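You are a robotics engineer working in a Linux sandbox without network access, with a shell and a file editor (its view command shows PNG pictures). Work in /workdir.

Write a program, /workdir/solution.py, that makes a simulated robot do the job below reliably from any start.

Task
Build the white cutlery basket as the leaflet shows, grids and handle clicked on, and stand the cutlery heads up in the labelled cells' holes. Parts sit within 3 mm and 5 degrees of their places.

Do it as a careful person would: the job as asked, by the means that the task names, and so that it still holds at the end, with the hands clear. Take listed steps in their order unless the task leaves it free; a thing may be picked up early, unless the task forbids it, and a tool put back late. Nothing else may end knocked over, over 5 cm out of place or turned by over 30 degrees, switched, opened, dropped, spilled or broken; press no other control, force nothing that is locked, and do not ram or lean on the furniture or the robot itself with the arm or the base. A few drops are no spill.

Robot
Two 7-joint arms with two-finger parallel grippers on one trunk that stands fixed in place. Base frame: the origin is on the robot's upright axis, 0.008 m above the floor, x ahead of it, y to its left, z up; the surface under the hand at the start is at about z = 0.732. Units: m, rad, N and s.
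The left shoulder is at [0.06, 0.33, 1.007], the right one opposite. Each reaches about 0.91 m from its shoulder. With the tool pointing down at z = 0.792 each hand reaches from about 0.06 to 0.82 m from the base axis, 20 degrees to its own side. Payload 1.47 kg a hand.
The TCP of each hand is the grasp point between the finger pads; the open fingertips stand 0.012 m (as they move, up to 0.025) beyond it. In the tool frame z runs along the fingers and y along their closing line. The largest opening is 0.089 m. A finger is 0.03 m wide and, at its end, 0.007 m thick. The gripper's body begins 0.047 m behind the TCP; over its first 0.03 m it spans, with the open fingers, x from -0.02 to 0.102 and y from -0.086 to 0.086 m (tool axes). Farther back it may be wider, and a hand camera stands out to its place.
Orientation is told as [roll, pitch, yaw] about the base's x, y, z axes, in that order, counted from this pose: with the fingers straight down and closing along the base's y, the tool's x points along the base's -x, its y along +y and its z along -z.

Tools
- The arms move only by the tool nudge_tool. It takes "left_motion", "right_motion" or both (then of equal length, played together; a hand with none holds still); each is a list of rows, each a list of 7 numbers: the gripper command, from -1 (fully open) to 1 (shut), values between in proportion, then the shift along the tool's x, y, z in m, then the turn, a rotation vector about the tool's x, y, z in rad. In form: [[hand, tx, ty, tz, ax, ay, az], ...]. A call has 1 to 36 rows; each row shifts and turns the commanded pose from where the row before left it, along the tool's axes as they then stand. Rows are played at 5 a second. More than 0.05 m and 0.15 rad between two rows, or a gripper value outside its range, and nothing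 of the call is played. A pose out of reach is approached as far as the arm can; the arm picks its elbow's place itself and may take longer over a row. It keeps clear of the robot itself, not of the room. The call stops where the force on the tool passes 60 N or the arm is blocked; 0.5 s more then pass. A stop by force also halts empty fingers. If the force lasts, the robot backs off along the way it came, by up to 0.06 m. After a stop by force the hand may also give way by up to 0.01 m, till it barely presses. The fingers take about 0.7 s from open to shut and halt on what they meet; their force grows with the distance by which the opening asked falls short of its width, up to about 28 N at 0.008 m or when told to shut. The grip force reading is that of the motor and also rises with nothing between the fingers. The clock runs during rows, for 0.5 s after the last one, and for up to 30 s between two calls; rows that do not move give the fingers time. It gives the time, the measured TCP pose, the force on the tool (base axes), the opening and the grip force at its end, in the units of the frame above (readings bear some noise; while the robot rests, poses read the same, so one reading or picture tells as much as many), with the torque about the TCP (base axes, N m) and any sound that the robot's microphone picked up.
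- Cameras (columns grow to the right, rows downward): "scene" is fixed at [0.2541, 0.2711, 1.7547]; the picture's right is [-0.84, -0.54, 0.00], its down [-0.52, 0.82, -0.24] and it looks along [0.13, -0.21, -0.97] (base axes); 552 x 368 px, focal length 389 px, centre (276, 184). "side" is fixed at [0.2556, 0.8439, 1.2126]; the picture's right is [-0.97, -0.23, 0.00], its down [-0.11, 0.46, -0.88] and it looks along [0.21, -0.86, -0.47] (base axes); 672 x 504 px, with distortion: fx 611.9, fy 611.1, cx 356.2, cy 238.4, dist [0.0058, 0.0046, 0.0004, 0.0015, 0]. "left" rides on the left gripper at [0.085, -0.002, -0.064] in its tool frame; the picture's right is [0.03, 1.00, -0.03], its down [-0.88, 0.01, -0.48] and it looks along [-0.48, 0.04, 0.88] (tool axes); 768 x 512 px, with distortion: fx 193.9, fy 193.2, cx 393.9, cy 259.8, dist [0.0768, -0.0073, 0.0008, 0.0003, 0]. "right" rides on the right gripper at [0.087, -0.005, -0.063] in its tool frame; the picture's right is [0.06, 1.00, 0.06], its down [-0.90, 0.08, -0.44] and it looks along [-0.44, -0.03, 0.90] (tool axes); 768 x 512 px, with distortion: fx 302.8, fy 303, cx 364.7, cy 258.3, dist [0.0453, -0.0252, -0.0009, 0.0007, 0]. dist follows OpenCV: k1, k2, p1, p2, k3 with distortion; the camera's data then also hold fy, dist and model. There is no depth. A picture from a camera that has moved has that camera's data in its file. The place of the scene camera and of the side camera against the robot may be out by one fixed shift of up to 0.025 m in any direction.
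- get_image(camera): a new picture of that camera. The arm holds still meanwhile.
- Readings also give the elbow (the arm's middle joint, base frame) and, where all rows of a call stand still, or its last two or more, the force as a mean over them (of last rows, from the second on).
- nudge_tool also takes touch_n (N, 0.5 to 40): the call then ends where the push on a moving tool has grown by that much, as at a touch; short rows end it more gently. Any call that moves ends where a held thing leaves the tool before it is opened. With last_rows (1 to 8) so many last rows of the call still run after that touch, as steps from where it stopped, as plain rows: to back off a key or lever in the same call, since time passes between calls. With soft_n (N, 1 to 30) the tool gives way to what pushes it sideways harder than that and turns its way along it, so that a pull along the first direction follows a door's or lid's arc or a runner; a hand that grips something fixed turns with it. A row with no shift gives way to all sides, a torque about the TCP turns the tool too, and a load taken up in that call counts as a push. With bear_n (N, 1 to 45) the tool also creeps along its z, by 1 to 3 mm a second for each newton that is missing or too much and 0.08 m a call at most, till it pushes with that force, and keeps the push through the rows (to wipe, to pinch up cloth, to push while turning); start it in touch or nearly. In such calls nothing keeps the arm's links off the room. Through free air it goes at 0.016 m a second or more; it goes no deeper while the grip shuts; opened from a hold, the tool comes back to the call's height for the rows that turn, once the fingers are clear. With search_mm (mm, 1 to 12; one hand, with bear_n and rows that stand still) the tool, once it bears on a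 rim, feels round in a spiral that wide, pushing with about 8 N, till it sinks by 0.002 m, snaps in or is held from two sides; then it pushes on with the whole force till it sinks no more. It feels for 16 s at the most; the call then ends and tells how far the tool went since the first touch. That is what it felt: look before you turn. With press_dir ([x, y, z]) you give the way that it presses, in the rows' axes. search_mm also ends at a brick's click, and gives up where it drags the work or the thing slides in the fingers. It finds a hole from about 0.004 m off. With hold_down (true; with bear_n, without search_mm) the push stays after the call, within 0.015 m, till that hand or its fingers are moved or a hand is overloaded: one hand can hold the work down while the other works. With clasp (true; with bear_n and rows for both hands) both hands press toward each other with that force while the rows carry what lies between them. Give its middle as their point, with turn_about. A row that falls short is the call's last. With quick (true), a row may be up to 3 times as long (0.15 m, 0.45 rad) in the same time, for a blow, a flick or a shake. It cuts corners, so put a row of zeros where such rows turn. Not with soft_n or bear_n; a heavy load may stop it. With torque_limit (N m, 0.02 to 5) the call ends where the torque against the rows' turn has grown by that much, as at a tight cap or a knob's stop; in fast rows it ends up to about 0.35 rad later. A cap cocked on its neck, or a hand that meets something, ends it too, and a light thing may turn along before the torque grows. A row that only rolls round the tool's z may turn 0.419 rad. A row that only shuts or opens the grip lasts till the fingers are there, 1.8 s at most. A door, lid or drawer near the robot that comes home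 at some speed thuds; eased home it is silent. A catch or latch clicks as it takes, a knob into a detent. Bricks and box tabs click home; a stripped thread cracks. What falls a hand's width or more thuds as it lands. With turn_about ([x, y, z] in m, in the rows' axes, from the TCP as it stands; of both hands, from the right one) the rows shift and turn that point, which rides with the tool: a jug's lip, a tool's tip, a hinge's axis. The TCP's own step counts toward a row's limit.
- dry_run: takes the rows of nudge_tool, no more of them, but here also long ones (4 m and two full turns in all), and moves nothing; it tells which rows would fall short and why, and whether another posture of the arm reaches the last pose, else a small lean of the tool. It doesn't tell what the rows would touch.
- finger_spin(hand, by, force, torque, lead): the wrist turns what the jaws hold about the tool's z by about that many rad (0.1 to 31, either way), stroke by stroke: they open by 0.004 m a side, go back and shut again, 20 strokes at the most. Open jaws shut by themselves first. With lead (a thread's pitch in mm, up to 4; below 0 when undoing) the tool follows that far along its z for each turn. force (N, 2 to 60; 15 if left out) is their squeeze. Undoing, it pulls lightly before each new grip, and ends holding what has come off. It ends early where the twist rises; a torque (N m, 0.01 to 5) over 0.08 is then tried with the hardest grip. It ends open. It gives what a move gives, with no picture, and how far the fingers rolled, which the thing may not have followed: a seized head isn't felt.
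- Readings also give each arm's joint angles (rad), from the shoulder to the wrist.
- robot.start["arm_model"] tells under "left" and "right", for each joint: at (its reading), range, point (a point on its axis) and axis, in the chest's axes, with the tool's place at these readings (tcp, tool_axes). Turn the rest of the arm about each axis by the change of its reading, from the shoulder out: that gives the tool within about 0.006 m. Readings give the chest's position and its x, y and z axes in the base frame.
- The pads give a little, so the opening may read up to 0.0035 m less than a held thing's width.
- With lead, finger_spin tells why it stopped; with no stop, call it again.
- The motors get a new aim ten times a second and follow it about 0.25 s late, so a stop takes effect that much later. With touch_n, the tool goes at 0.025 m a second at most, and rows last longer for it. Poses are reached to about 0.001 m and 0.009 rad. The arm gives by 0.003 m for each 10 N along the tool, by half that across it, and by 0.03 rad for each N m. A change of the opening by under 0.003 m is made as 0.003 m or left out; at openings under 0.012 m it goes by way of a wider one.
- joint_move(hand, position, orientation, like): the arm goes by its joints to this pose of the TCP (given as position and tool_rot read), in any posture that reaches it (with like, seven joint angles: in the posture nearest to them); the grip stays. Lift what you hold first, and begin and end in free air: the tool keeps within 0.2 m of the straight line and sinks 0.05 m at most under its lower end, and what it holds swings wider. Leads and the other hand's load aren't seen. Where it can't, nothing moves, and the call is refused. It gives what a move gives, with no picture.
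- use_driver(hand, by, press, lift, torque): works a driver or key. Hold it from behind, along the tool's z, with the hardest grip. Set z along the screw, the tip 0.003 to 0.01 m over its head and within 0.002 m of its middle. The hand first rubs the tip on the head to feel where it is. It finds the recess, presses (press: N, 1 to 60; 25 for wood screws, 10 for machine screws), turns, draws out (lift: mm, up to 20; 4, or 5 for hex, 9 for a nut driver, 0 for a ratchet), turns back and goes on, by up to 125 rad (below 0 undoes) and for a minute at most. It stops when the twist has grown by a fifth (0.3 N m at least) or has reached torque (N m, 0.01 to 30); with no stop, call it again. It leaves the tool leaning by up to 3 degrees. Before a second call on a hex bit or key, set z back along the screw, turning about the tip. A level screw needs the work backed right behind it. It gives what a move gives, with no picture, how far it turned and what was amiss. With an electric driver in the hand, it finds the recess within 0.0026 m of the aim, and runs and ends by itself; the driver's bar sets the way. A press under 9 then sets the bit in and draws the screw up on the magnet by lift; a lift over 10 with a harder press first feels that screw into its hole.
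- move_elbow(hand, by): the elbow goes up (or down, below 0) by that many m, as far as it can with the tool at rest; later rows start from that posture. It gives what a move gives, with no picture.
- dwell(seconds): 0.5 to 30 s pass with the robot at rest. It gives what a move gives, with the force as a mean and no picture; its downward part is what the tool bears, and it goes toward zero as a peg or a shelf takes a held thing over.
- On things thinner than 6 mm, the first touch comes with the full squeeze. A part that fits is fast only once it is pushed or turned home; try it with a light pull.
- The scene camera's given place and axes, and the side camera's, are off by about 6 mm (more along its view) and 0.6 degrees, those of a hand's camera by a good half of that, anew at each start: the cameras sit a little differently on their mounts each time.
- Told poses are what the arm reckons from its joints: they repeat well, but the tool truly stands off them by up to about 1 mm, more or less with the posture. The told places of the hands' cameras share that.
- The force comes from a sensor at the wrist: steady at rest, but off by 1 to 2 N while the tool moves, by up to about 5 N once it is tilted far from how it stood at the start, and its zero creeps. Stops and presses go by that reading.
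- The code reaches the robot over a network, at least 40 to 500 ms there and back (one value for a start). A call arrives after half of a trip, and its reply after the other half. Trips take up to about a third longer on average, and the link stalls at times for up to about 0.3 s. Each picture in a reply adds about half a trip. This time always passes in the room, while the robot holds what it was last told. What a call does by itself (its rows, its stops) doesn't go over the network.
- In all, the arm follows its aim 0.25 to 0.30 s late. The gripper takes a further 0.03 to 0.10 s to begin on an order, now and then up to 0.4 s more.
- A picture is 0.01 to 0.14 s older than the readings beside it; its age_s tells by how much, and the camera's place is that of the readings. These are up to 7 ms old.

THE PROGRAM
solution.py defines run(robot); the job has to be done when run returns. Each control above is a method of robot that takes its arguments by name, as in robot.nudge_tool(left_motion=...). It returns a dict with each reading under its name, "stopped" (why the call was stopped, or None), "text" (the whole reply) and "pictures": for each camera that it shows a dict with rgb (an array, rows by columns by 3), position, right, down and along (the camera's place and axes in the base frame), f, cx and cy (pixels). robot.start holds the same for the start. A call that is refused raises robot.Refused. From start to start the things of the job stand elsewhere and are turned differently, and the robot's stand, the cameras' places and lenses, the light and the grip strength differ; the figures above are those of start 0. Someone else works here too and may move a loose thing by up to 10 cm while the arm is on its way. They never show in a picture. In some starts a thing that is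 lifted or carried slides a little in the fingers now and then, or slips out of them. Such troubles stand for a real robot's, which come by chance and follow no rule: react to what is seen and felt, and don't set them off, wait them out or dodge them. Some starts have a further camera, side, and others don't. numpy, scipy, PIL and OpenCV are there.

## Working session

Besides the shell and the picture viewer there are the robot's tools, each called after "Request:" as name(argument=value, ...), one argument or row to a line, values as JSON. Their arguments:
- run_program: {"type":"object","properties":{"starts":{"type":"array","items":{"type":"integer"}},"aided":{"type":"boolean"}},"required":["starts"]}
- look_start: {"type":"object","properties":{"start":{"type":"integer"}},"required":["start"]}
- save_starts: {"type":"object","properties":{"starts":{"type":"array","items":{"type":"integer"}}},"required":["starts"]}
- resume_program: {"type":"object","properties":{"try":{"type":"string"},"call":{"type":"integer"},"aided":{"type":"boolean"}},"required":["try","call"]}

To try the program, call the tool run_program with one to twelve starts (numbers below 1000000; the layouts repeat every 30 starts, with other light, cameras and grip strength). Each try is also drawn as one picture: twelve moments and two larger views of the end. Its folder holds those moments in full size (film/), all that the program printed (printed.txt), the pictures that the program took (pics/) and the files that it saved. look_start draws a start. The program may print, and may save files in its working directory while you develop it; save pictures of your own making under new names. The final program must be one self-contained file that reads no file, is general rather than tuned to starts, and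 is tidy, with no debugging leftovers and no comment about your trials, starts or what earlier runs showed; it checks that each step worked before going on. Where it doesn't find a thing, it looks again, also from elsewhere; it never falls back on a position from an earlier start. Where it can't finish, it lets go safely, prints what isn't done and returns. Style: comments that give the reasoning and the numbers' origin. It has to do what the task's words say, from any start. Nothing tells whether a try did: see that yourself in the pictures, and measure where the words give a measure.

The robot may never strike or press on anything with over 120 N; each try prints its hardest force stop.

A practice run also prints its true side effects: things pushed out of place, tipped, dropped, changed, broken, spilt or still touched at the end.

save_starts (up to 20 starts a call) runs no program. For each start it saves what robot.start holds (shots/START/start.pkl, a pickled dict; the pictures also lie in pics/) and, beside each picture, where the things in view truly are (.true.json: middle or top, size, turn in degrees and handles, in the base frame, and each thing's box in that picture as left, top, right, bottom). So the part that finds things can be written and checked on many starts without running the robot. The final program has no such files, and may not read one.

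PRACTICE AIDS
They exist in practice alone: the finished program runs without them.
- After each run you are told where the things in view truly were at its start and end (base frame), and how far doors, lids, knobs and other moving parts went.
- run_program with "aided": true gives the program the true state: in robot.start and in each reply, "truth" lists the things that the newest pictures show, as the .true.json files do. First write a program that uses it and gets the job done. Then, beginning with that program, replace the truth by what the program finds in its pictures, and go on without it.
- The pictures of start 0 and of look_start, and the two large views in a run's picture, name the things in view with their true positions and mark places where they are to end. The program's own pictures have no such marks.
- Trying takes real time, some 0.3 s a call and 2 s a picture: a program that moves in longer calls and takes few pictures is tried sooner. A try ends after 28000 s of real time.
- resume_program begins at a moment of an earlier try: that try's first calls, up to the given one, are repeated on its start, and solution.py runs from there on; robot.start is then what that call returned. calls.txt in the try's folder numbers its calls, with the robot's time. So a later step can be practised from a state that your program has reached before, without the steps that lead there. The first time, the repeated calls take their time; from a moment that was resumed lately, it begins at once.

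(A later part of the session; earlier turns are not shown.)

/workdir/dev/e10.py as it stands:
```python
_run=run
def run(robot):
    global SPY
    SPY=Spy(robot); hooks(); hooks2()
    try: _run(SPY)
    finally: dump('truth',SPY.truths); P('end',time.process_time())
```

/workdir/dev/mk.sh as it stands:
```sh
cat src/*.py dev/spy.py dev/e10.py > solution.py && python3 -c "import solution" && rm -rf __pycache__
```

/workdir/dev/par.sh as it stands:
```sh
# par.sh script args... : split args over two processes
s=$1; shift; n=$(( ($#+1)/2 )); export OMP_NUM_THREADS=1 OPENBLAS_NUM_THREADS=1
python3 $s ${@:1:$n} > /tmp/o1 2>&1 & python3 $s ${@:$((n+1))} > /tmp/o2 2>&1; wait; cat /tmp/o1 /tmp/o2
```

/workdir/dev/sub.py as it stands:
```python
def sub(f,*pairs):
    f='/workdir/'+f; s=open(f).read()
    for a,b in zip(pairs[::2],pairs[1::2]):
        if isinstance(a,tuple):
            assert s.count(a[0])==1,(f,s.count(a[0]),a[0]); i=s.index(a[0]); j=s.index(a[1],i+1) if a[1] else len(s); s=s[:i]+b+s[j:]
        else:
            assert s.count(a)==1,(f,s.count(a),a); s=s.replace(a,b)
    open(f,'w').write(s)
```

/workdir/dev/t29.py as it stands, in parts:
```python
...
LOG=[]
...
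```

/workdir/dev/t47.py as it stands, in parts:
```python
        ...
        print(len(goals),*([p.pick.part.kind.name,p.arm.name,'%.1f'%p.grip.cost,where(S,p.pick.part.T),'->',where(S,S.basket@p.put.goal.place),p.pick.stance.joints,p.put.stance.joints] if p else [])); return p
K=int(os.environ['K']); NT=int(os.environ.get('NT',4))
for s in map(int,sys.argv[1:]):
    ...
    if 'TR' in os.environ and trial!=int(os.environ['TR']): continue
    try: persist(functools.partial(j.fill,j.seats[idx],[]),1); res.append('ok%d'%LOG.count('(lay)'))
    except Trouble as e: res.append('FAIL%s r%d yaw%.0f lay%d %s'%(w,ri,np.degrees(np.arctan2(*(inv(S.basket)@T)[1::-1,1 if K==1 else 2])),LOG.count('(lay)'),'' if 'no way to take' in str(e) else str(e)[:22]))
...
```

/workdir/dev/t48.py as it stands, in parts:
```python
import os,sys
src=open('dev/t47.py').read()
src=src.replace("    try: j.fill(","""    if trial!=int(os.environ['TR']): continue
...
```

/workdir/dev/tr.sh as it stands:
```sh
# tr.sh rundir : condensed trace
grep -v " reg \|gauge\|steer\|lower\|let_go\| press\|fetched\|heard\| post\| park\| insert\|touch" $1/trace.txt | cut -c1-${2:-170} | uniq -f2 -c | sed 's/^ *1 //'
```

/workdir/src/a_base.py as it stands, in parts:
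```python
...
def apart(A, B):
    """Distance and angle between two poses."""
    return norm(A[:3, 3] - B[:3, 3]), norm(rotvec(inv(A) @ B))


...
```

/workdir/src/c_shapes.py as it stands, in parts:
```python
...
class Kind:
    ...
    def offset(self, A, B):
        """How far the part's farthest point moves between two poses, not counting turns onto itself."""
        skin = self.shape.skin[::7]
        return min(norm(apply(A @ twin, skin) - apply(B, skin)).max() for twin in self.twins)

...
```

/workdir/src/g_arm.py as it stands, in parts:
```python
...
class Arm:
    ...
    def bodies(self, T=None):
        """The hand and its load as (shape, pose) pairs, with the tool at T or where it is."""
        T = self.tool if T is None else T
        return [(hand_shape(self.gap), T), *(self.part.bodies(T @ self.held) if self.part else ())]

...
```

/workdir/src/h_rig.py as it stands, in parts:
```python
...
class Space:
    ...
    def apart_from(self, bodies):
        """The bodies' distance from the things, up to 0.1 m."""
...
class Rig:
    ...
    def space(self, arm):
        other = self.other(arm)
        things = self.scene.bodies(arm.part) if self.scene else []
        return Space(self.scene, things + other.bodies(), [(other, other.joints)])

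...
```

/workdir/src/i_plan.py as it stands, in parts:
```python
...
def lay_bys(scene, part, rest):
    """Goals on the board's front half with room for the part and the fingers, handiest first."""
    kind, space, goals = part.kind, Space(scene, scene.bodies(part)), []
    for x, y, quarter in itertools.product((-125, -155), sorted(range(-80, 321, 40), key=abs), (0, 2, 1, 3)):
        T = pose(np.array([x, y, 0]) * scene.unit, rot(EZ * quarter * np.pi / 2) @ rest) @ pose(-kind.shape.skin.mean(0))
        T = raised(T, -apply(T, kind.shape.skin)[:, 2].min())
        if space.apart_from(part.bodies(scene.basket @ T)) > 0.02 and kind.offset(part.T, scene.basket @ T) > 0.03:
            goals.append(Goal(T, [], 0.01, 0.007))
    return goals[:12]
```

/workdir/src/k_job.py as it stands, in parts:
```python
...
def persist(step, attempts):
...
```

```bash
cd /workdir && PYTHONPATH=dev python3 - <<'E'
from sub import sub
sub('src/i_plan.py',
"""        if space.apart_from(part.bodies(scene.basket @ T)) > 0.02 and kind.offset(part.T, scene.basket @ T) > 0.03:
""","""        distance, angle = apart(part.T, scene.basket @ T)
        helps = angle > 0.5 or distance > 0.03 and rest is kind.rests[0]
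        if helps and space.apart_from(part.bodies(scene.basket @ T)) > 0.02:
""")
sub('dev/t47.py',"persist(functools.partial(j.fill,j.seats[idx],[]),1); res.append('ok%d'%LOG.count('(lay)'))","S.lose=lambda p:LOG.append('(lose)'); quiet(functools.partial(j.fill,j.seats[idx],[]),3); res.append('ok%d'%LOG.count('(lay)')+'*'*LOG.count('(lose)'))",
"K=int(os.environ['K'])","def quiet(*a):\n    with contextlib.redirect_stdout(sys.stdout if 'TR' in os.environ else io.StringIO()): persist(*a)\nK=int(os.environ['K'])")
E
cat dev/t29.py | cut -c1-240
```

```text
# offline kinematic play-through of the whole job
W=1; exec(open('dev/t22.py').read())
LOG=[]
def _move(s,*path,**k):
    for B in path:
        for sh in np.linspace(0,1,int(max(apart(s.aim,B)[0]/0.03,apart(s.aim,B)[1]/0.1))+2)[1:]:
            q=s.linkage.inverse(between(s.aim,B,sh),0.02)
            if not len(q): LOG.append('REACH'); break
            b0=s.linkage.forward(s.joints)[1]; d=norm(s.linkage.forward(q)[1]-b0).max(1)
            if d.min()>0.1: LOG.append('JUMP%s'%s.joints)
            q=q[d<d.min()+0.02]
            s.joints=q[np.argmin(norm(q-s.joints))]
        s.tool=s.aim=B
    if s.part: s.part.T=s.tool@s.held
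    return True
def _swing(s,T,q,*a):
    N[0]+=1; s.tool=s.aim=T; s.joints=q
    if s.part: s.part.T=s.tool@s.held
    return True
def _gap(s,g): s.gap=s.asked_gap=g
Arm.move,Arm.swing,Arm.set_gap=_move,_swing,_gap
def _fetch(s):
    a,pk=s.arm,s.pick; s.rig.make_room(a,pk.stance,s.part.T@pk.twin@s.grip.T,pk.opening); s.rig.travel_over(a,pk.stance); s.post_watcher(); a.move(s.part.T@pk.twin@s.grip.T); a.gap=s.grip.width
    a.part,a.held,a.width=s.part,inv(s.grip.T),s.grip.width; a.move(raised(a.aim,0.025))
    LOG.append('%s%s%.1f'%(s.kind.name[0],a.name[0].upper(),s.grip.cost)+('h%.0f'%(s.put.height*1000) if s.put.height else ''))
def _insert(s):
    s.bring()
    if not s.post or apart(s.watcher.tool,s.post.T)[0]>0.005: LOG.append('NOWATCH')
    s.arm.move(raised(s.goal,s.put.height)@s.grip.T); s.let_go(); s.part.T=s.goal; return True
def _down(s): s.bring(); s.arm.move(raised(s.goal,s.put.height)@s.grip.T); s.let_go(); s.part.T=s.goal; LOG.append('(lay)')
Transfer.fetch,Transfer.insert,Transfer.set_down=_fetch,_insert,_down
Job.locate=lambda *a:None
Scene.lose=lambda *a:None
_r=Rig._routes
def _routes(*a):
    for r in _r(*a):
        if len(r)>2: LOG.append('via')
        yield r
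Rig._routes=_routes
_ti=Trouble.__init__; Trouble.__init__=lambda e,m:(LOG.append('<%s>'%m),_ti(e,m))[1]
if 'W2' not in globals():
  for s in map(int,sys.argv[1:]):
    rig,S,seats=world(s); j=Job.__new__(Job); j.rig,j.scene,j.seats=rig,S,[Seat(k,p) for k,p in seats]; LOG.clear(); N=[0]; t0=time.time()
    j.find_parts=lambda k:None
    for a in rig.arms: rig.park(a)
    for seat in j.seats:
        if not j.loose(seat.kind): LOG.append('--'); continue
        try: j.fill(seat,[])
        except Trouble:
            seat.part=seat.part or j.loose(seat.kind)[0]; seat.part.T,seat.part.seated=S.basket@seat.place,True
            for a in rig.arms: a.part=None
    j.clear_hands()
    print(s,'%.2f'%S.basket[0,3],*LOG,N,'%.0fs'%(time.time()-t0),flush=True)
```

```bash
cd /workdir && (K=1 NT=8 timeout 570 bash dev/par.sh dev/t47.py 1 7 9 20 22 4) 2>&1 | cut -c1-330
```

```text
1 0.69 ok2 ok2 ok2 ok2 FAIL[78  4] r0 yaw81 lay0  ok2 ok1 ok2
7 0.55 ok1** ok1 ok1 FAIL[58 42] r3 yaw-60 lay0  ok1** ok1 ok1 FAIL[-49  15] r3 yaw-101 lay0 
9 0.74 ok2 ok2 ok2 ok3 FAIL[68  9] r2 yaw102 lay0  ok2 ok2 ok0
20 0.66 FAIL[ 85 126] r3 yaw110 lay0  ok1 ok1 ok1 ok1 ok1 ok1 FAIL[-100  169] r1 yaw98 lay0 
22 0.49 ok1 ok1 ok1 FAIL[  75 -164] r1 yaw68 lay0  ok1 ok1 ok1 ok0
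4 0.70 ok1 ok1 ok0 ok1 ok1 ok1 ok2 ok2**
```

```bash
cd /workdir && cp src/*.py old/src8/ && bash dev/mk.sh; (timeout 570 bash dev/par.sh dev/t29.py 1 4 5 9 13 25 2 11 17 24) 2>&1 | cut -c1-200
```

```text
1 0.69 dL0.2 dL0.4 gL0.0 gL0.3 gL0.6 hL0.6 fR0.0h37 fR0.1h39 sR0.0h37 sR0.0h37 tR0.1h39 tR0.2h37 [57] 44s
4 0.70 dL0.2 dL0.4 gL0.0 gL0.9 gL0.6 hL0.6 fR0.0h39 fR0.1h39 sR0.0h39 sR0.1h39 tR0.1h39 tR0.0h39 [52] 42s
5 0.69 dL0.2 dL0.2 gL0.3 gL0.3 gL0.6 hL1.0 fR0.0h39 fR0.0h39 sR0.0h39 sR0.0h39 tR0.1h39 tR0.2h39 [56] 42s
9 0.74 dL0.2 dL0.4 gL0.0 gL0.6 gL0.9 hL0.8 fR0.0h39 fR0.0h39 sR0.0h39 sR0.0h39 tR0.0h41 tR0.0h39 [55] 54s
13 0.66 dL0.2 dL0.4 gL0.0 gL0.6 gL3.0 (lay) gR0.0 hL0.8 fR0.0h37 fR0.1h39 sR0.2h37 sR0.0h37 via tR0.0h37 tR0.2h45 [60] 65s
25 0.71 dL0.2 dL0.2 gL0.0 gL0.3 hL3.0 (lay) gL0.9 hL3.0h5 fR0.1h39 fR0.0h39 sR0.0h39 sR0.0h39 tR0.1h39 tR0.0h41 [57] 50s
2 0.44 dL0.0 dL0.0 gL0.3 gL0.3 gL0.6 hL0.0 fR0.1h39 fR0.1h39 sR0.0h43 sR0.0h43 tR0.1h39 via tR0.0h39 [57] 43s
11 0.50 dL0.0 dL0.0 gL0.0 gL0.0 gL0.6 hL0.0 fR0.0h39 fR0.0h39 sR0.0h39 sR0.1h39 tR0.0h41 <no free way for the left hand> tR0.2h41 [55] 41s
17 0.45 dL0.0 dL0.0 gL0.0 gL0.0 gL0.6 hL0.0 fR0.0h43 fR0.0h43 sR0.2h39 sR0.1h39 tR0.2h43 tR0.2h39 [59] 63s
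24 0.62 dL0.0 dL0.0 gL0.0 gL0.0 gL0.6 hL0.2 fR0.1h39 fR0.2h39 sR0.0h39 sR0.0h39 tR0.0h43 tR0.0h39 [54] 45s
```

Request:
run_program(
  starts=[305,313,302,311,317,324],
  aided=true,
)

```text
start 305: the program ran to its end; ended at 1112 s after 622 calls; force stops 0; side effects: none; picture: runs/042_start305/film.png
truly, at the start (base frame, m): grey divider middle [0.675, 0.257, 0.788], turned -97.0 degrees; grey divider middle [0.67, 0.213, 0.788], turned -97.0 degrees; blue fork middle [0.615, -0.131, 0.766], turned -97.0 degrees; blue fork middle [0.602, -0.242, 0.766], turned -97.0 degrees; red spoon middle [0.595, -0.278, 0.766], turned -97.0 degrees; red spoon middle [0.608, -0.168, 0.766], turned -97.0 degrees; yellow teaspoon middle [0.589, -0.203, 0.766], turned -97.0 degrees; yellow teaspoon middle [0.576, -0.314, 0.766], turned -97.0 degrees; teal grid middle [0.576, 0.345, 0.757], turned 43.0 degrees; teal grid middle [0.515, 0.215, 0.757], turned -95.0 degrees; teal grid middle [0.722, 0.39, 0.757], turned 157.0 degrees; teal handle middle [0.764, 0.309, 0.799], turned 160.0 degrees; white cutlery basket middle [0.695, 0.032, 0.79], turned -97.0 degrees; cutlery basket board middle [0.648, 0.037, 0.753], turned -97.0 degrees
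truly, at the end (base frame, m): grey divider middle [0.505, 0.066, 0.792], turned -8.0 degrees; grey divider middle [0.59, 0.054, 0.792], turned -8.0 degrees; blue fork middle [0.615, -0.131, 0.766], turned -97.0 degrees; blue fork middle [0.602, -0.242, 0.766], turned -97.0 degrees; red spoon middle [0.595, -0.279, 0.766], turned -97.0 degrees; red spoon middle [0.609, -0.168, 0.766], turned -97.0 degrees; yellow teaspoon middle [0.589, -0.203, 0.766], turned -97.0 degrees; yellow teaspoon middle [0.576, -0.314, 0.766], turned -97.0 degrees; teal grid middle [0.547, 0.06, 0.835], turned 172.0 degrees; teal grid middle [0.461, 0.071, 0.835], turned 172.0 degrees; teal grid middle [0.633, 0.048, 0.835], turned -8.0 degrees; teal handle middle [0.543, 0.026, 0.847], turned -7.0 degrees; white cutlery basket middle [0.546, 0.052, 0.79], turned 172.0 degrees
Trying again: the grid is no longer where it was.
Trying again: the handle is not in its place.
Trying again: the handle is not in its place.
Trying again: the handle is not in its place.
Trying again: the basket is no longer where it was.
Trying again: the basket was not found again.
Trying again: the basket was not found again.
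Trying again: the basket was not found again.
Trying again: the basket was not found again.
Trying again: the basket was not found again.
Not done: the basket was not found again; not fitted: handle, fork, fork, spoon, spoon, teaspoon, teaspoon.

start 313: the program ran to its end; ended at 1263 s after 601 calls; force stops 0; side effects: none; picture: runs/042_start313/film.png
truly, at the start (base frame, m): grey divider middle [0.636, 0.145, 0.791], turned -93.0 degrees; grey divider middle [0.634, 0.102, 0.791], turned -93.0 degrees; blue fork middle [0.606, -0.232, 0.77], turned -93.0 degrees; blue fork middle [0.601, -0.339, 0.77], turned -93.0 degrees; red spoon middle [0.598, -0.375, 0.77], turned -93.0 degrees; red spoon middle [0.603, -0.268, 0.77], turned -93.0 degrees; yellow teaspoon middle [0.587, -0.303, 0.77], turned -93.0 degrees; yellow teaspoon middle [0.582, -0.41, 0.77], turned -93.0 degrees; teal grid middle [0.51, 0.146, 0.762], turned 139.0 degrees; teal grid middle [0.651, 0.328, 0.753], turned 167.0 degrees; teal grid middle [0.642, 0.232, 0.762], turned 116.0 degrees; teal handle middle [0.734, 0.206, 0.802], turned 45.0 degrees; white cutlery basket middle [0.671, -0.07, 0.793], turned -93.0 degrees; cutlery basket board middle [0.626, -0.068, 0.758], turned -93.0 degrees
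truly, at the end (base frame, m): grey divider middle [0.663, -0.111, 0.795], turned -93.0 degrees; grey divider middle [0.666, -0.028, 0.795], turned -93.0 degrees; blue fork middle [0.668, -0.006, 0.848], turned -92.0 degrees; blue fork middle [0.669, 0.034, 0.848], turned -92.0 degrees; red spoon middle [0.664, -0.09, 0.846], turned -92.0 degrees; red spoon middle [0.664, -0.049, 0.846], turned -92.0 degrees; yellow teaspoon middle [0.661, -0.134, 0.831], turned -93.0 degrees; yellow teaspoon middle [0.658, -0.173, 0.831], turned -93.0 degrees; teal grid middle [0.664, -0.07, 0.836], turned -93.0 degrees; teal grid middle [0.661, -0.153, 0.836], turned -93.0 degrees; teal grid middle [0.668, 0.014, 0.836], turned -92.0 degrees; teal handle middle [0.696, -0.071, 0.848], turned -93.0 degrees; white cutlery basket middle [0.671, -0.07, 0.793], turned -93.0 degrees; cutlery basket board middle [0.626, -0.068, 0.758], turned -93.0 degrees
Trying again: the grid left the left hand.
Trying again: there is no way to take the grid as it lay.
The basket is built and the cutlery stands in it.

start 302: the program ran to its end; ended at 1209 s after 683 calls; force stops 0; side effects: none; picture: runs/042_start302/film.png
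truly, at the start (base frame, m): grey divider middle [0.395, 0.28, 0.78], turned -89.0 degrees; grey divider middle [0.396, 0.237, 0.78], turned -89.0 degrees; blue fork middle [0.39, -0.101, 0.759], turned -89.0 degrees; blue fork middle [0.392, -0.21, 0.759], turned -89.0 degrees; red spoon middle [0.39, -0.246, 0.759], turned -89.0 degrees; red spoon middle [0.388, -0.138, 0.759], turned -89.0 degrees; yellow teaspoon middle [0.374, -0.174, 0.759], turned -89.0 degrees; yellow teaspoon middle [0.376, -0.282, 0.759], turned -89.0 degrees; teal grid middle [0.312, 0.299, 0.75], turned 117.0 degrees; teal grid middle [0.299, 0.193, 0.75], turned 96.0 degrees; teal grid middle [0.418, 0.34, 0.75], turned -75.0 degrees; teal handle middle [0.503, 0.315, 0.791], turned 112.0 degrees; white cutlery basket middle [0.444, 0.066, 0.782], turned -89.0 degrees; cutlery basket board middle [0.399, 0.065, 0.747], turned -89.0 degrees; basket leaflet middle [0.71, 0.101, 0.863], turned -95.0 degrees
truly, at the end (base frame, m): grey divider middle [0.436, 0.108, 0.784], turned 91.0 degrees; grey divider middle [0.438, 0.024, 0.784], turned -89.0 degrees; blue fork middle [0.437, 0.17, 0.837], turned -89.0 degrees; blue fork middle [0.437, 0.13, 0.837], turned -89.0 degrees; red spoon middle [0.438, 0.045, 0.835], turned -89.0 degrees; red spoon middle [0.437, 0.087, 0.835], turned -89.0 degrees; yellow teaspoon middle [0.438, 0.003, 0.821], turned -89.0 degrees; yellow teaspoon middle [0.439, -0.038, 0.821], turned -89.0 degrees; teal grid middle [0.437, 0.066, 0.825], turned 91.0 degrees; teal grid middle [0.436, 0.15, 0.825], turned -89.0 degrees; teal grid middle [0.439, -0.018, 0.825], turned 91.0 degrees; teal handle middle [0.47, 0.067, 0.837], turned -89.0 degrees;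 white cutlery basket middle [0.444, 0.066, 0.782], turned -89.0 degrees
Trying again: the basket is no longer where it was.
The basket is built and the cutlery stands in it.

start 311: the program ran to its end; ended at 1036 s after 533 calls; force stops 0; side effects: none; picture: runs/042_start311/film.png
truly, at the start (base frame, m): grey divider middle [0.44, 0.363, 0.795], turned -85.0 degrees; grey divider middle [0.444, 0.319, 0.795], turned -85.0 degrees; blue fork middle [0.461, -0.035, 0.772], turned -85.0 degrees; blue fork middle [0.471, -0.148, 0.772], turned -85.0 degrees; red spoon middle [0.472, -0.186, 0.772], turned -85.0 degrees; red spoon middle [0.462, -0.073, 0.772], turned -85.0 degrees; yellow teaspoon middle [0.433, -0.111, 0.77], turned -85.0 degrees; yellow teaspoon middle [0.46, -0.224, 0.772], turned -85.0 degrees; teal grid middle [0.327, 0.494, 0.764], turned 131.0 degrees; teal grid middle [0.302, 0.285, 0.764], turned -83.0 degrees; teal grid middle [0.46, 0.433, 0.764], turned -9.0 degrees; teal handle middle [0.563, 0.407, 0.806], turned -118.0 degrees; white cutlery basket middle [0.506, 0.143, 0.797], turned -85.0 degrees; cutlery basket board middle [0.459, 0.139, 0.76], turned -85.0 degrees; yellow cloth middle [0.364, 0.901, 0.758], its own corners [[0.468, 0.799, 0.744], [0.406, 0.836, 0.744], [0.299, 1.004, 0.744], [0.39, 1.039, 0.744]], 31% lying open; basket leaflet middle [0.764, 0.115, 0.876], turned -79.0 degrees
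truly, at the end (base frame, m): grey divider middle [0.495, 0.186, 0.799], turned -85.0 degrees; grey divider middle [0.503, 0.098, 0.799], turned 95.0 degrees; blue fork middle [0.494, 0.208, 0.855], turned -85.0 degrees; blue fork middle [0.49, 0.251, 0.855], turned -85.0 degrees; red spoon middle [0.501, 0.122, 0.853], turned -85.0 degrees; red spoon middle [0.497, 0.164, 0.853], turned -85.0 degrees; yellow teaspoon middle [0.509, 0.033, 0.837], turned -85.0 degrees; yellow teaspoon middle [0.505, 0.074, 0.837], turned -85.0 degrees; teal grid middle [0.492, 0.23, 0.842], turned 95.0 degrees; teal grid middle [0.507, 0.055, 0.842], turned -85.0 degrees; teal grid middle [0.499, 0.142, 0.842], turned 95.0 degrees; teal handle middle [0.533, 0.145, 0.855], turned 95.0 degrees; white cutlery basket middle [0.507, 0.143, 0.797], turned -85.0 degrees; cutlery basket board middle [0.459, 0.139, 0.76], turned -85.0 degrees
The basket is built and the cutlery stands in it.

start 317: the program ran to its end; ended at 1230 s after 575 calls; force stops 0; side effects: none; picture: runs/042_start317/film.png
truly, at the start (base frame, m): grey divider middle [0.412, 0.224, 0.779], turned -89.0 degrees; grey divider middle [0.413, 0.181, 0.779], turned -89.0 degrees; blue fork middle [0.408, -0.155, 0.758], turned -89.0 degrees; blue fork middle [0.41, -0.262, 0.758], turned -89.0 degrees; red spoon middle [0.409, -0.298, 0.758], turned -89.0 degrees; red spoon middle [0.407, -0.191, 0.758], turned -89.0 degrees; yellow teaspoon middle [0.393, -0.227, 0.758], turned -89.0 degrees; yellow teaspoon middle [0.382, -0.346, 0.758], turned -82.0 degrees; teal grid middle [0.273, 0.362, 0.75], turned -23.0 degrees; teal grid middle [0.298, 0.079, 0.75], turned -80.0 degrees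; teal grid middle [0.435, 0.361, 0.75], turned -35.0 degrees; teal handle middle [0.5, 0.288, 0.79], turned 4.0 degrees; white cutlery basket middle [0.462, 0.012, 0.782], turned -89.0 degrees; cutlery basket board middle [0.417, 0.011, 0.746], turned -89.0 degrees; basket leaflet middle [0.73, 0.043, 0.863], turned -85.0 degrees
truly, at the end (base frame, m): grey divider middle [0.454, 0.057, 0.783], turned -89.0 degrees; grey divider middle [0.456, -0.026, 0.783], turned -89.0 degrees; blue fork middle [0.454, 0.079, 0.836], turned -89.0 degrees; blue fork middle [0.453, 0.119, 0.836], turned -89.0 degrees; red spoon middle [0.454, 0.035, 0.834], turned -89.0 degrees; red spoon middle [0.455, -0.006, 0.834], turned -89.0 degrees; yellow teaspoon middle [0.456, -0.047, 0.82], turned -89.0 degrees; yellow teaspoon middle [0.456, -0.088, 0.82], turned -89.0 degrees; teal grid middle [0.457, -0.068, 0.825], turned -89.0 degrees; teal grid middle [0.453, 0.099, 0.825], turned 91.0 degrees; teal grid middle [0.455, 0.015, 0.825], turned 91.0 degrees; teal handle middle [0.487, 0.016, 0.836], turned -89.0 degrees; white cutlery basket middle [0.462, 0.016, 0.782], turned -89.0 degrees; cutlery basket board middle [0.417, 0.015, 0.746], turned -89.0 degrees
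The basket is built and the cutlery stands in it.

start 324: the program ran to its end; ended at 1240 s after 576 calls; force stops 0; side effects: none; picture: runs/042_start324/film.png
truly, at the start (base frame, m): grey divider middle [0.551, 0.227, 0.783], turned -80.0 degrees; grey divider middle [0.558, 0.184, 0.783], turned -80.0 degrees; blue fork middle [0.603, -0.156, 0.762], turned -80.0 degrees; blue fork middle [0.621, -0.265, 0.762], turned -80.0 degrees; red spoon middle [0.625, -0.301, 0.762], turned -80.0 degrees; red spoon middle [0.607, -0.193, 0.762], turned -80.0 degrees; yellow teaspoon middle [0.598, -0.231, 0.762], turned -80.0 degrees; yellow teaspoon middle [0.617, -0.34, 0.762], turned -80.0 degrees; teal grid middle [0.522, 0.108, 0.753], turned -3.0 degrees; teal grid middle [0.392, 0.291, 0.753], turned 77.0 degrees; teal grid middle [0.53, 0.356, 0.753], turned 61.0 degrees; teal handle middle [0.634, 0.308, 0.794], turned 156.0 degrees; white cutlery basket middle [0.632, 0.02, 0.786], turned -80.0 degrees; cutlery basket board middle [0.587, 0.012, 0.75], turned -80.0 degrees
truly, at the end (base frame, m): grey divider middle [0.632, -0.024, 0.787], turned 100.0 degrees; grey divider middle [0.618, 0.061, 0.787], turned -80.0 degrees; blue fork middle [0.608, 0.123, 0.842], turned -80.0 degrees; blue fork middle [0.615, 0.083, 0.842], turned -80.0 degrees; red spoon middle [0.621, 0.04, 0.84], turned -80.0 degrees; red spoon middle [0.629, 0.0, 0.84], turned -80.0 degrees; yellow teaspoon middle [0.643, -0.084, 0.825], turned -80.0 degrees; yellow teaspoon middle [0.636, -0.045, 0.825], turned -80.0 degrees; teal grid middle [0.611, 0.102, 0.83], turned 100.0 degrees; teal grid middle [0.625, 0.018, 0.83], turned 100.0 degrees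; teal grid middle [0.64, -0.066, 0.83], turned -80.0 degrees; teal handle middle [0.658, 0.024, 0.842], turned -80.0 degrees
The basket is built and the cutlery stands in it.
```

```bash
cd /workdir; bash dev/tr.sh runs/042_start305 200 | head -150
```

```text
60 90s calib 8 10 [687.76  32.67 749.46] k 1.0255 0.98 cpu 12.0
60 90s search 18 {'grid': 3, 'handle': 1, 'fork': 2, 'spoon': 2, 'teaspoon': 2, 'divider': 2} -> 12 cpu 18.69
60 90s PLAN divider left cost 0.21 at [-39.3 178.8   0.1] tilt0 yaw-7 open 32.1 to [ 0.  43.4  3.8] tilt0 yaw173 h 0.0 cpu 1.04
88 173s PLAN divider left cost 0.21 at [-38.8 219.7   0.3] tilt2 yaw-7 open 32.1 to [  0.  -43.4   3.8] tilt0 yaw173 h 0.0 cpu 0.24
116 226s PLAN grid left cost 0.3 at [ -7.1 358.4   0.5] tilt0 yaw67 open 68.91 to [ 0.  86.7 77. ] tilt0 yaw-7 h 0.0 cpu 0.45
169 330s locate grid [ 0.2  0.2 -0.6] [ 0.2 -0.3 -0.2] 87:159/93:139 ('true', 0, 0) cpu 0.24
169 330s PLAN grid left cost 0.31 at [-146.2  295.9   -0.2] tilt1 yaw133 open 80.91 to [-0. -0. 77.] tilt0 yaw-7 h 0.0 cpu 0.98
198 389s locate grid [-0.  -0.1  0.1] [ 0.1  0.1 -0.2] 90:149/94:152 ('true', 0, 0) cpu 0.25
198 389s PLAN grid left cost 0.63 at [-192.1  160.     0.2] tilt1 yaw175 open 80.91 to [  0.  -86.7  77. ] tilt0 yaw173 h 0.0 cpu 0.63
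208 407s TROUBLE the grid is no longer where it was teal 90:195/92:190/11:188; teal 19:188;
      4 220 425s REFUSED joint_move left  [-0.56 -1.22  1.15  2.91  1.4   0.78 -0.5 ] [0.4  0.23 0.91]
230 439s search 4 {'grid': 1} -> 12 cpu 2.16
230 439s PLAN grid left cost 0.63 at [-126.4  122.     0.6] tilt1 yaw-2 open 80.91 to [  0.  -86.7  77. ] tilt0 yaw-7 h 0.0 cpu 0.85
259 493s locate grid [ 0.  -0.2 -0.5] [-0.6 -0.1 -0.2] 90:152/95:157 ('true', 0, 0) cpu 0.31
259 493s PLAN handle left cost 1.01 at [ 44.4 284.    0.1] tilt0 yaw70 open 39.69 to [33.6  0.  47. ] tilt0 yaw-7 h 0.0 cpu 0.61
293 551s locate handle [0.  0.2 1.4] [ 0.3 -0.3  0.5] 85:82/91:114 ('true', 0, 1) cpu 0.52
293 551s  finish left 0.21 0 cpu 0.06
314 600s push_home handle False
316 600s locate handle [-0.7 -0.3  0.9] [-0.1  0.4  0.5] 68:118/89:83 ('true', 0, 1) cpu 0.58
316 600s  finish left 0.42 0 cpu 0.05
341 650s push_home handle False
346 655s locate handle [-0.5 -0.2  0.2] [-0.4  0.7  0.1] 58:93/92:117 ('true', 0, 1) cpu 1.45
346 655s  finish left 0.63 0 cpu 0.05
370 704s push_home handle False
376 710s locate handle [-0.1 -1.3 11.2] [ 0.4 -0.7  0.6] 46:72/72:129 ('true', 3, 1) cpu 1.26
376 710s TROUBLE the handle is not in its place teal 44:78/46:148; teal 46:81/41:148;
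378 710s locate handle [ 0.9 -1.8  3. ] [-1.6  3.8 -1.1] 87:125 ('true', 3, 1) cpu 0.48
378 710s TROUBLE the handle is not in its place teal 53:146; teal 49:148;
380 710s locate handle [ 0.8 -1.9  2.4] [-1.6  4.3 -1.2] 88:125 ('true', 3, 1) cpu 0.45
380 710s TROUBLE the handle is not in its place teal 54:146; teal 48:147;
380 710s PLAN handle right cost 0.84 at [32.8 -2.5 49.5] tilt5 yaw-8 open 39.69 to [33.6  0.  47. ] tilt0 yaw-7 h 0.0 cpu 0.21
402 752s TROUBLE the basket is no longer where it was
      2 402 752s TROUBLE the handle has slid too far in the fingers
403 755s REFUSED joint_move right  [ 1.48 -0.03 -0.64  2.28 -1.2   0.72  1.84] [ 0.48 -0.01  0.96]
      6 444 822s TROUBLE the basket was not found again
617 1112s end 106.8
```

```bash
cd /workdir; wc -l src/*.py; cat src/k_job.py
```

```text
   108 src/a_base.py
    63 src/b_kin.py
   349 src/c_shapes.py
   233 src/d_view.py
    97 src/e_basket.py
   297 src/f_scene.py
   132 src/g_arm.py
   232 src/h_rig.py
   144 src/i_plan.py
   224 src/j_fit.py
   345 src/k_job.py
  2224 total


# ----------------------------------------------------------------------------------------------
# The job
# ----------------------------------------------------------------------------------------------

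# The grey dividers are sought last, when all that may hide them or look like them is known.
NUMBERS = {"grid": 3, "handle": 1, "fork": 2, "spoon": 2, "teaspoon": 2, "divider": 2}


class Seat:
    def __init__(self, kind, place):
        self.kind, self.place = kind, pose(np.array(place) * kind.shape.unit)
        self.part, self.flaw, self.finishes_tried = None, None, []
        self.goals = [Goal(self.place @ twin, [self.place @ step @ twin for step in kind.entry], kind.mouth, kind.guided - MM)
                      for twin in kind.twins[:2]]

    def misfit(self, part, basket):
        """How far the part is over this seat, and how far off the way into it."""
        over = part.middle[2] - apply(basket @ self.place, self.kind.middle)[2]
        return over, norm((part.middle - apply(basket @ self.place, self.kind.middle))[:2])

    def askew(self, basket):
        """How the part is turned against this seat, as a rotation vector in degrees."""
        return np.degrees(rotvec(inv(basket @ self.place) @ self.part.T))

    def holds(self, part, basket):
        over, aside = self.misfit(part, basket)
        return abs(over) < self.kind.guided and aside < 0.006


class Job:
    def __init__(self, robot):
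        self.rig = Rig(robot)
        self.scene, self.seats = None, []

    def overview(self):
        """Pictures from high up that show the whole board, and the basket's rough pose in them."""
        views = []
        for ahead, lean in ((0.42, 0.4), (0.5, 0.6), (0.33, 0.3)):
            for arm in self.rig.arms:
                T = hand_pose(arm.linkage.shoulder * [1, 0.7, 1] + [ahead, 0.05, 0.11], 0, lean)
                stance = self.rig.space(arm).stance(arm, T)
                if stance:
                    arm.swing(T, stance.joints)
            views += [self.rig.picture(arm) for arm in self.rig.arms]
            score, guess = find_board(views, 0.75)
            if score > 0.4:
                return views, guess
        raise Trouble("the board was not found")

    def zone_views(self, arm, middle):
        """Pictures of a patch of the board from the left, the right, above and the front."""
        side = 1 if arm is self.rig.left else -1
        return self.rig.look(arm, middle[None], [(side * 1.3, 0.5, 0.29), (0, 0, 0.3), (-side * 1.4, 0.6, 0.28),
                                                 (0, 0.7, 0.28)])

    def survey(self):
        rig = self.rig
        far, guess = self.overview()
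        rig.scene, close = Scene(guess, 1.0), []
        for arm, side in ((rig.right, -1), (rig.left, 1)):
            close += rig.look(arm, rig.scene.point([[0, 0, RIM[2]]]),
                              [(side * 1.5, 0.6, 0.24), (0, 0, 0.19), (0, 0.65, 0.2), (-side * 1.4, 0.6, 0.25)])
            far += self.zone_views(arm, rig.scene.point([-50, side * 260, 20]))
            rig.park(arm)
        basket, scale, quality = calibrate(close, far, guess)
        if quality < FOUND:
            raise Trouble("the basket's rim was not found")
        rig.scene = self.scene = Scene(basket, scale)
        self.scene.learn_colours(close + far)
        self.scene.search(close + far, self.missing())
        self.scene.lost += list(self.scene.point([(-80, 220, 20), (-80, -260, 20)]))  # for what is still missing
        divider, grid, handle = self.scene.kinds[:3]
        # The leaflet's order. The grids go on from the left, so that the next gap faces the watcher.
        self.seats = ([Seat(divider, (0, y, FLOOR)) for y in (SLOT_Y, -SLOT_Y)]
                      + [Seat(grid, (0, y, RIM[2] - PLUG)) for y in (CELL_Y, 0, -CELL_Y)]
                      + [Seat(handle, (SOCKET[0], 0, HANDLE_SEAT))]
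                      + [Seat(kind, (0, y + hole, FLOOR)) for kind, y in self.scene.read_labels(close)
                         for hole in (HOLE_Y, -HOLE_Y)])

    def missing(self):
        kinds = {kind.name: kind for kind in self.scene.kinds}
        wanted = collections.Counter({kinds[name]: number for name, number in NUMBERS.items()})
        return wanted - collections.Counter(part.kind for part in self.scene.parts)

    def loose(self, kind=None):
        return [part for part in self.scene.parts if not part.seated and kind in (None, part.kind)]

    def find_basket(self):
        """Find the basket anew, near its last place or by the board."""
        scene = self.scene
        views = [view for arm in self.rig.arms for view in self.zone_views(arm, scene.point([0, 0, RIM[2]]))]
        for guess in (scene.basket, find_board(views, scene.basket[2, 3])[1]):
            last = scene.basket
            scene.move_basket(guess)
            scene.sure = share(scene.register(views, *WIDE_SEARCH)) > FOUND
            if scene.sure:
                return
            scene.move_basket(last)
        raise Trouble("the basket was not found again")

    def find_parts(self, kind):
        """Look for lost parts where they were last, then all over till there is one of this kind."""
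        scene = self.scene
        zones = list(scene.point([(-50, 260, 20), (-50, -260, 20), (-130, 0, 20), (60, 90, 20), (60, -90, 20)]))
        while self.missing() and (scene.lost or zones and not self.loose(kind)):
            middle = (scene.lost or zones).pop(0)
            zones.sort(key=lambda zone: norm(zone - middle))
            views = self.zone_views(self.rig.left if middle[1] > 0 else self.rig.right, middle)
            if len(views) > 1:
                scene.search(views, self.missing())
        scene.lost.clear()
        if not self.loose(kind):
            raise Trouble(f"no {kind.name} was found")

    def plan_detour(self, parts, failed):
        """A plan that lays one of the parts where it is easier to take, or moves what hems it in."""
        def distance(other):
            return min(norm(other.middle - part.middle) for part in parts)

        for part in sorted(self.loose(), key=distance):
            for rest in part.kind.rests if distance(part) < 0.12 else ():
                if plan := plan_transfer(self.rig, [part], lay_bys(self.scene, part, rest), failed):
                    return plan
        for part in parts:
            self.drag_clear(part)
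        for part in parts:
            self.scene.lose(part)
        raise Trouble(f"there is no way to take the {parts[0].kind.name} as it lay")

    def drag_clear(self, part):
        """The open hand has no room right beside the basket, but shut fingers can draw a part away from there."""
        if not (plan := plan_drag(self.rig, part)):
            return
        arm, over, way = plan
        self.rig.park(self.rig.other(arm))
        arm.set_gap(0)
        self.rig.travel_over(arm, over)
        if arm.feel(over.T) and not arm.feel(raised(over.T, -HOVER - 0.003), force=3, speed=0.012):
            # 4 N are enough for the pads to hold, and far from the 10 N that slide the board.
            arm.move(pose(way) @ arm.aim, speed=0.03, bear_n=4, press_dir=(-over.T[2, :3]).tolist())
            part.T = pose(way) @ part.T
        arm.move(raised(arm.aim, 0.03), speed=0.05)

    def carry(self, seat, failed):
        """Put a part into the seat. True if it was felt or heard to go home."""
        self.find_parts(seat.kind)
        seat.part = next((part for part in self.loose(seat.kind) if seat.holds(part, self.scene.basket)), None)
        if seat.part:  # pulling it out again could lift the basket
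            return False
        for _ in range(4):
            # One that has fallen onto the basket goes first, for it may be in the way of the others.
            parts = list(filter(self.scene.is_on_basket, self.loose(seat.kind))) or self.loose(seat.kind)
            direct = plan_transfer(self.rig, parts, seat.goals, failed)
            plan = direct or self.plan_detour(parts, failed)
            transfer = Transfer(self.rig, plan)
            try:
                transfer.fetch()
                if direct:
                    home, seat.part = transfer.deliver(), transfer.part
                    return home
                transfer.set_down()
            except Trouble:
                failed.append(plan)
                transfer.give_back()
                if direct and seat.misfit(transfer.part, self.scene.basket)[1] < 0.006:
                    seat.part = transfer.part  # it left the hand right over its seat, so it may be in it
                else:
                    self.scene.lose(transfer.part)
                raise
        raise Trouble(f"no {seat.kind.name} can be taken to its place")

    def vacate(self, seat, seen=False):
        if not seen:
            self.scene.lose(seat.part)
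        seat.part = None
        raise Trouble(f"the {seat.kind.name} is not in its place")

    def locate(self, seat, views=()):
        """Find the part at its seat in both cameras or, failing that, from other places."""
        scene, kind, part, pivot = self.scene, seat.kind, seat.part, shift(z=seat.kind.guided)
        if kind.head:  # it stands on its flat foot, or else it leans by 7 degrees against the hole's edge
            leans = [np.eye(4)] + [turn(rot(EZ * angle) @ EX, 0.12) for angle in spaced(np.pi, 0.8)]
            starts = [lean @ turn(EZ, yaw) for lean in leans for yaw in (0, 0.5, -0.5, 1, -1, 1.5)]
        else:
            starts = [shift(z=height) for height in np.arange(0, kind.guided + 0.004, 0.005)]
        views = list(views) or [self.rig.picture(arm) for arm in self.rig.arms]
        for arm in (None, *self.rig.arms):
            views += self.rig.look(arm, part.middle[None] + 0.05 * EZ, [(0.6, 0.9, 0.2)]) if arm else []
            scene.register(views)
            place = scene.basket @ seat.place
            # Seen edge-on, a head can't be told from the grid's slits.
            facing = [view for view in views if not kind.head or abs(unit(apply(inv(place @ pivot), view.T[:3, 3]))[0]) > 0.2]
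            fits = [fit_pose(kind.whole, place @ pivot @ start @ inv(pivot), facing, scene.bodies(part), (5, 3, 1.5, 1),
                             (0.001, 0.001, 0.002, 0.05, 0.05, 0.3), pivot) for start in starts if facing]
            if fits := [(T, share(counts)) for T, counts in fits if share(counts) > FOUND]:
                # Of many leaning starts one fits well by chance, so a lean has to fit clearly better.
                part.T = max(fits, key=lambda fit: fit[1] - 0.7 * norm(fit[0][:2, 2]))[0]
                return
        self.vacate(seat)

    def come_over(self, seat, mouth):
        """Bring a hand near the part in its seat; returns what plan_finish does."""
        plan = plan_finish(self.rig, seat.part, seat.place, mouth, seat.finishes_tried)
        if not plan:
            raise Trouble(f"no hand can get at the {seat.kind.name} in its place")
        arm, grip, hover = plan
        seat.finishes_tried.append(grip)
        self.rig.make_room(arm, hover, self.scene.basket @ seat.place @ grip.T, grip.width)
        self.rig.travel_over(arm, hover)
        arm.set_gap(grip.width)
        return plan

    def push_home(self, seat):
        """Push on the part with shut fingers; True if it clicks or, for a divider, is felt at its seat's height."""
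        place, (over, _) = self.scene.basket @ seat.place, seat.misfit(seat.part, self.scene.basket)
        arm, push, hover = self.come_over(seat, max(0, over))
        free, arm.heard_snap, point = arm.force, False, EZ * fingertip(0)
        arm.feel(hover.T)
        touched = not arm.feel(raised(place @ push.T, -0.006), speed=0.015)
        level, depth = (apply(T, point)[2] for T in (place @ push.T, arm.tool))
        if touched and seat.kind.snaps:
            arm.press(point, level - 0.004, free)
        arm.move(hover.T, speed=0.05)
        return arm.heard_snap if seat.kind.snaps else abs(depth - level) < 0.0035

    def square(self, seat):
        """Pinch a piece of cutlery and stand it upright; True if the pads lay flat on its head."""
        place, flat = self.scene.basket @ seat.place, False
        arm, grip, hover = self.come_over(seat, 0.04)
        hole, closing, turned = EZ * seat.kind.guided, grip.T[:3, 1], np.radians(seat.askew(self.scene.basket)[2])
        # The pads take out a lean toward them; one along them has to be followed.
        lean = np.cross(EZ, seat.part.T[:3, 2] @ place[:3, :3]) @ closing
        leaning = place @ about(hole, turn(closing, lean * (abs(lean) > 0.06)))
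        # They also turn a head by themselves, whereas a piece held by its handle is turned by the wrist.
        by_head = abs(closing[0]) > 0.9
        follow, reach = (0, 0) if by_head else (np.clip(turned, -0.35, 0.35), ROD_REACH)
        start = leaning @ turn(EZ, follow) @ grip.T
        if arm.move(hover.T, speed=0.1) and arm.feel(start, start @ shift(z=reach)):
            arm.set_gap(0)
            # A head that is turned by 60 degrees or more jams between the pads; then the wrist helps.
            twist = 0.3 * np.sign(turned) * (by_head and arm.gap > 0.012)
            flat = arm.feel(place @ turn(EZ, -twist) @ grip.T @ shift(z=reach), speed=0.015) and 0.0003 < arm.gap < 0.008
            arm.set_gap(grip.width)
        arm.move(arm.aim @ shift(z=-reach), hover.T, speed=0.05)
        self.rig.face(arm, apply(place, [hole]), (0, 0.9, 0.2))  # from above, its camera sees the head edge-on
        return flat

    def is_upright(self, seat, turned, views=()):
        """Whether the piece is seen to lean by under 4 degrees, and to be turned by less than this many."""
        self.locate(seat, views)
        off = seat.askew(self.scene.basket)
        return norm(off[:2]) < 4 and abs(off[2]) < turned

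    def stand_upright(self, seat):
        """A piece that drops into its hole may spin or tip, so square it till it is seen to be right.

        The cameras tell a head's turn to 2 to 4 degrees; flat pads set it to within 1 degree.
        """
        self.locate(seat)
        for _ in range(8):
            flat = False
            with contextlib.suppress(Trouble):
                flat = self.square(seat)
            if self.is_upright(seat, 20 if flat else 3):
                return
        seat.flaw = "stands askew in its hole"

    def click_home(self, seat, clicked):
        """See that the part is in its place, and push on it till it has been heard to click."""
        def check_within(height):
            self.locate(seat)
            over, aside = seat.misfit(seat.part, self.scene.basket)
            if over > height or aside > 0.004:
                self.vacate(seat, seen=True)

        for _ in range(3):
            if not clicked:
                check_within(seat.kind.guided + MM)
                clicked = self.push_home(seat)
        check_within(SEATED)
        if not clicked:
            seat.flaw = "is in its place but was not heard to click"

    def fill(self, seat, failed):
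        seat.flaw = None
        if not self.scene.sure:
            self.find_basket()
        home = not seat.part and self.carry(seat, failed)
        if seat.kind.head:
            self.stand_upright(seat)
        elif seat.kind.snaps:
            self.click_home(seat, home)
        elif not home and not self.push_home(seat):  # a divider is hidden in its slot, so only touch tells
            self.vacate(seat)
        seat.part.T, seat.part.seated = self.scene.basket @ seat.place, True

    def jolted(self):
        """The seats whose cutlery has been tipped or turned by the work on its neighbours."""
        seats = [seat for seat in self.seats if seat.kind.head and not seat.flaw]
        for arm, side in ((self.rig.left, 1), (self.rig.right, -1)):
            self.rig.face(arm, self.scene.point([[0, 30 * side, 130]]), (-0.5 * side, 0.9, 0.24))
        views = [self.rig.picture(arm) for arm in self.rig.arms]
        for seat in seats:
            seat.flaw = "was not seen to stand upright"
            with contextlib.suppress(Trouble):
                if self.is_upright(seat, 10, views):
                    seat.flaw = None
        return [seat for seat in seats if seat.flaw]

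    def do(self):
        persist(self.survey, 3)
        seats = self.seats
        for _ in range(3):
            for seat in seats:
                persist(functools.partial(self.fill, seat, []), 10)
            if not (seats := self.jolted()):
                return

    def clear_hands(self):
        for arm in sorted(self.rig.arms, key=lambda arm: -arm.tool[2, 3]):
            with contextlib.suppress(Trouble):
                self.rig.park(arm)


def persist(step, attempts):
    for _ in range(attempts - 1):
        try:
            return step()
        except Trouble as trouble:
            print(f"Trying again: {trouble}.")
    return step()


def run(robot):
    job, flaws = Job(robot), []
    try:
        job.do()
    except (Trouble, robot.Refused) as trouble:
        left = [seat.kind.name for seat in job.seats if not (seat.part and seat.part.seated)] if job.seats else NUMBERS
        flaws.append(f"{trouble}; not fitted: {', '.join(left)}")
    job.clear_hands()
    flaws += [f"a {seat.kind.name} {seat.flaw}" for seat in job.seats if seat.flaw]
    print(f"Not done: {'; '.join(flaws)}." if flaws else "The basket is built and the cutlery stands in it.")
```

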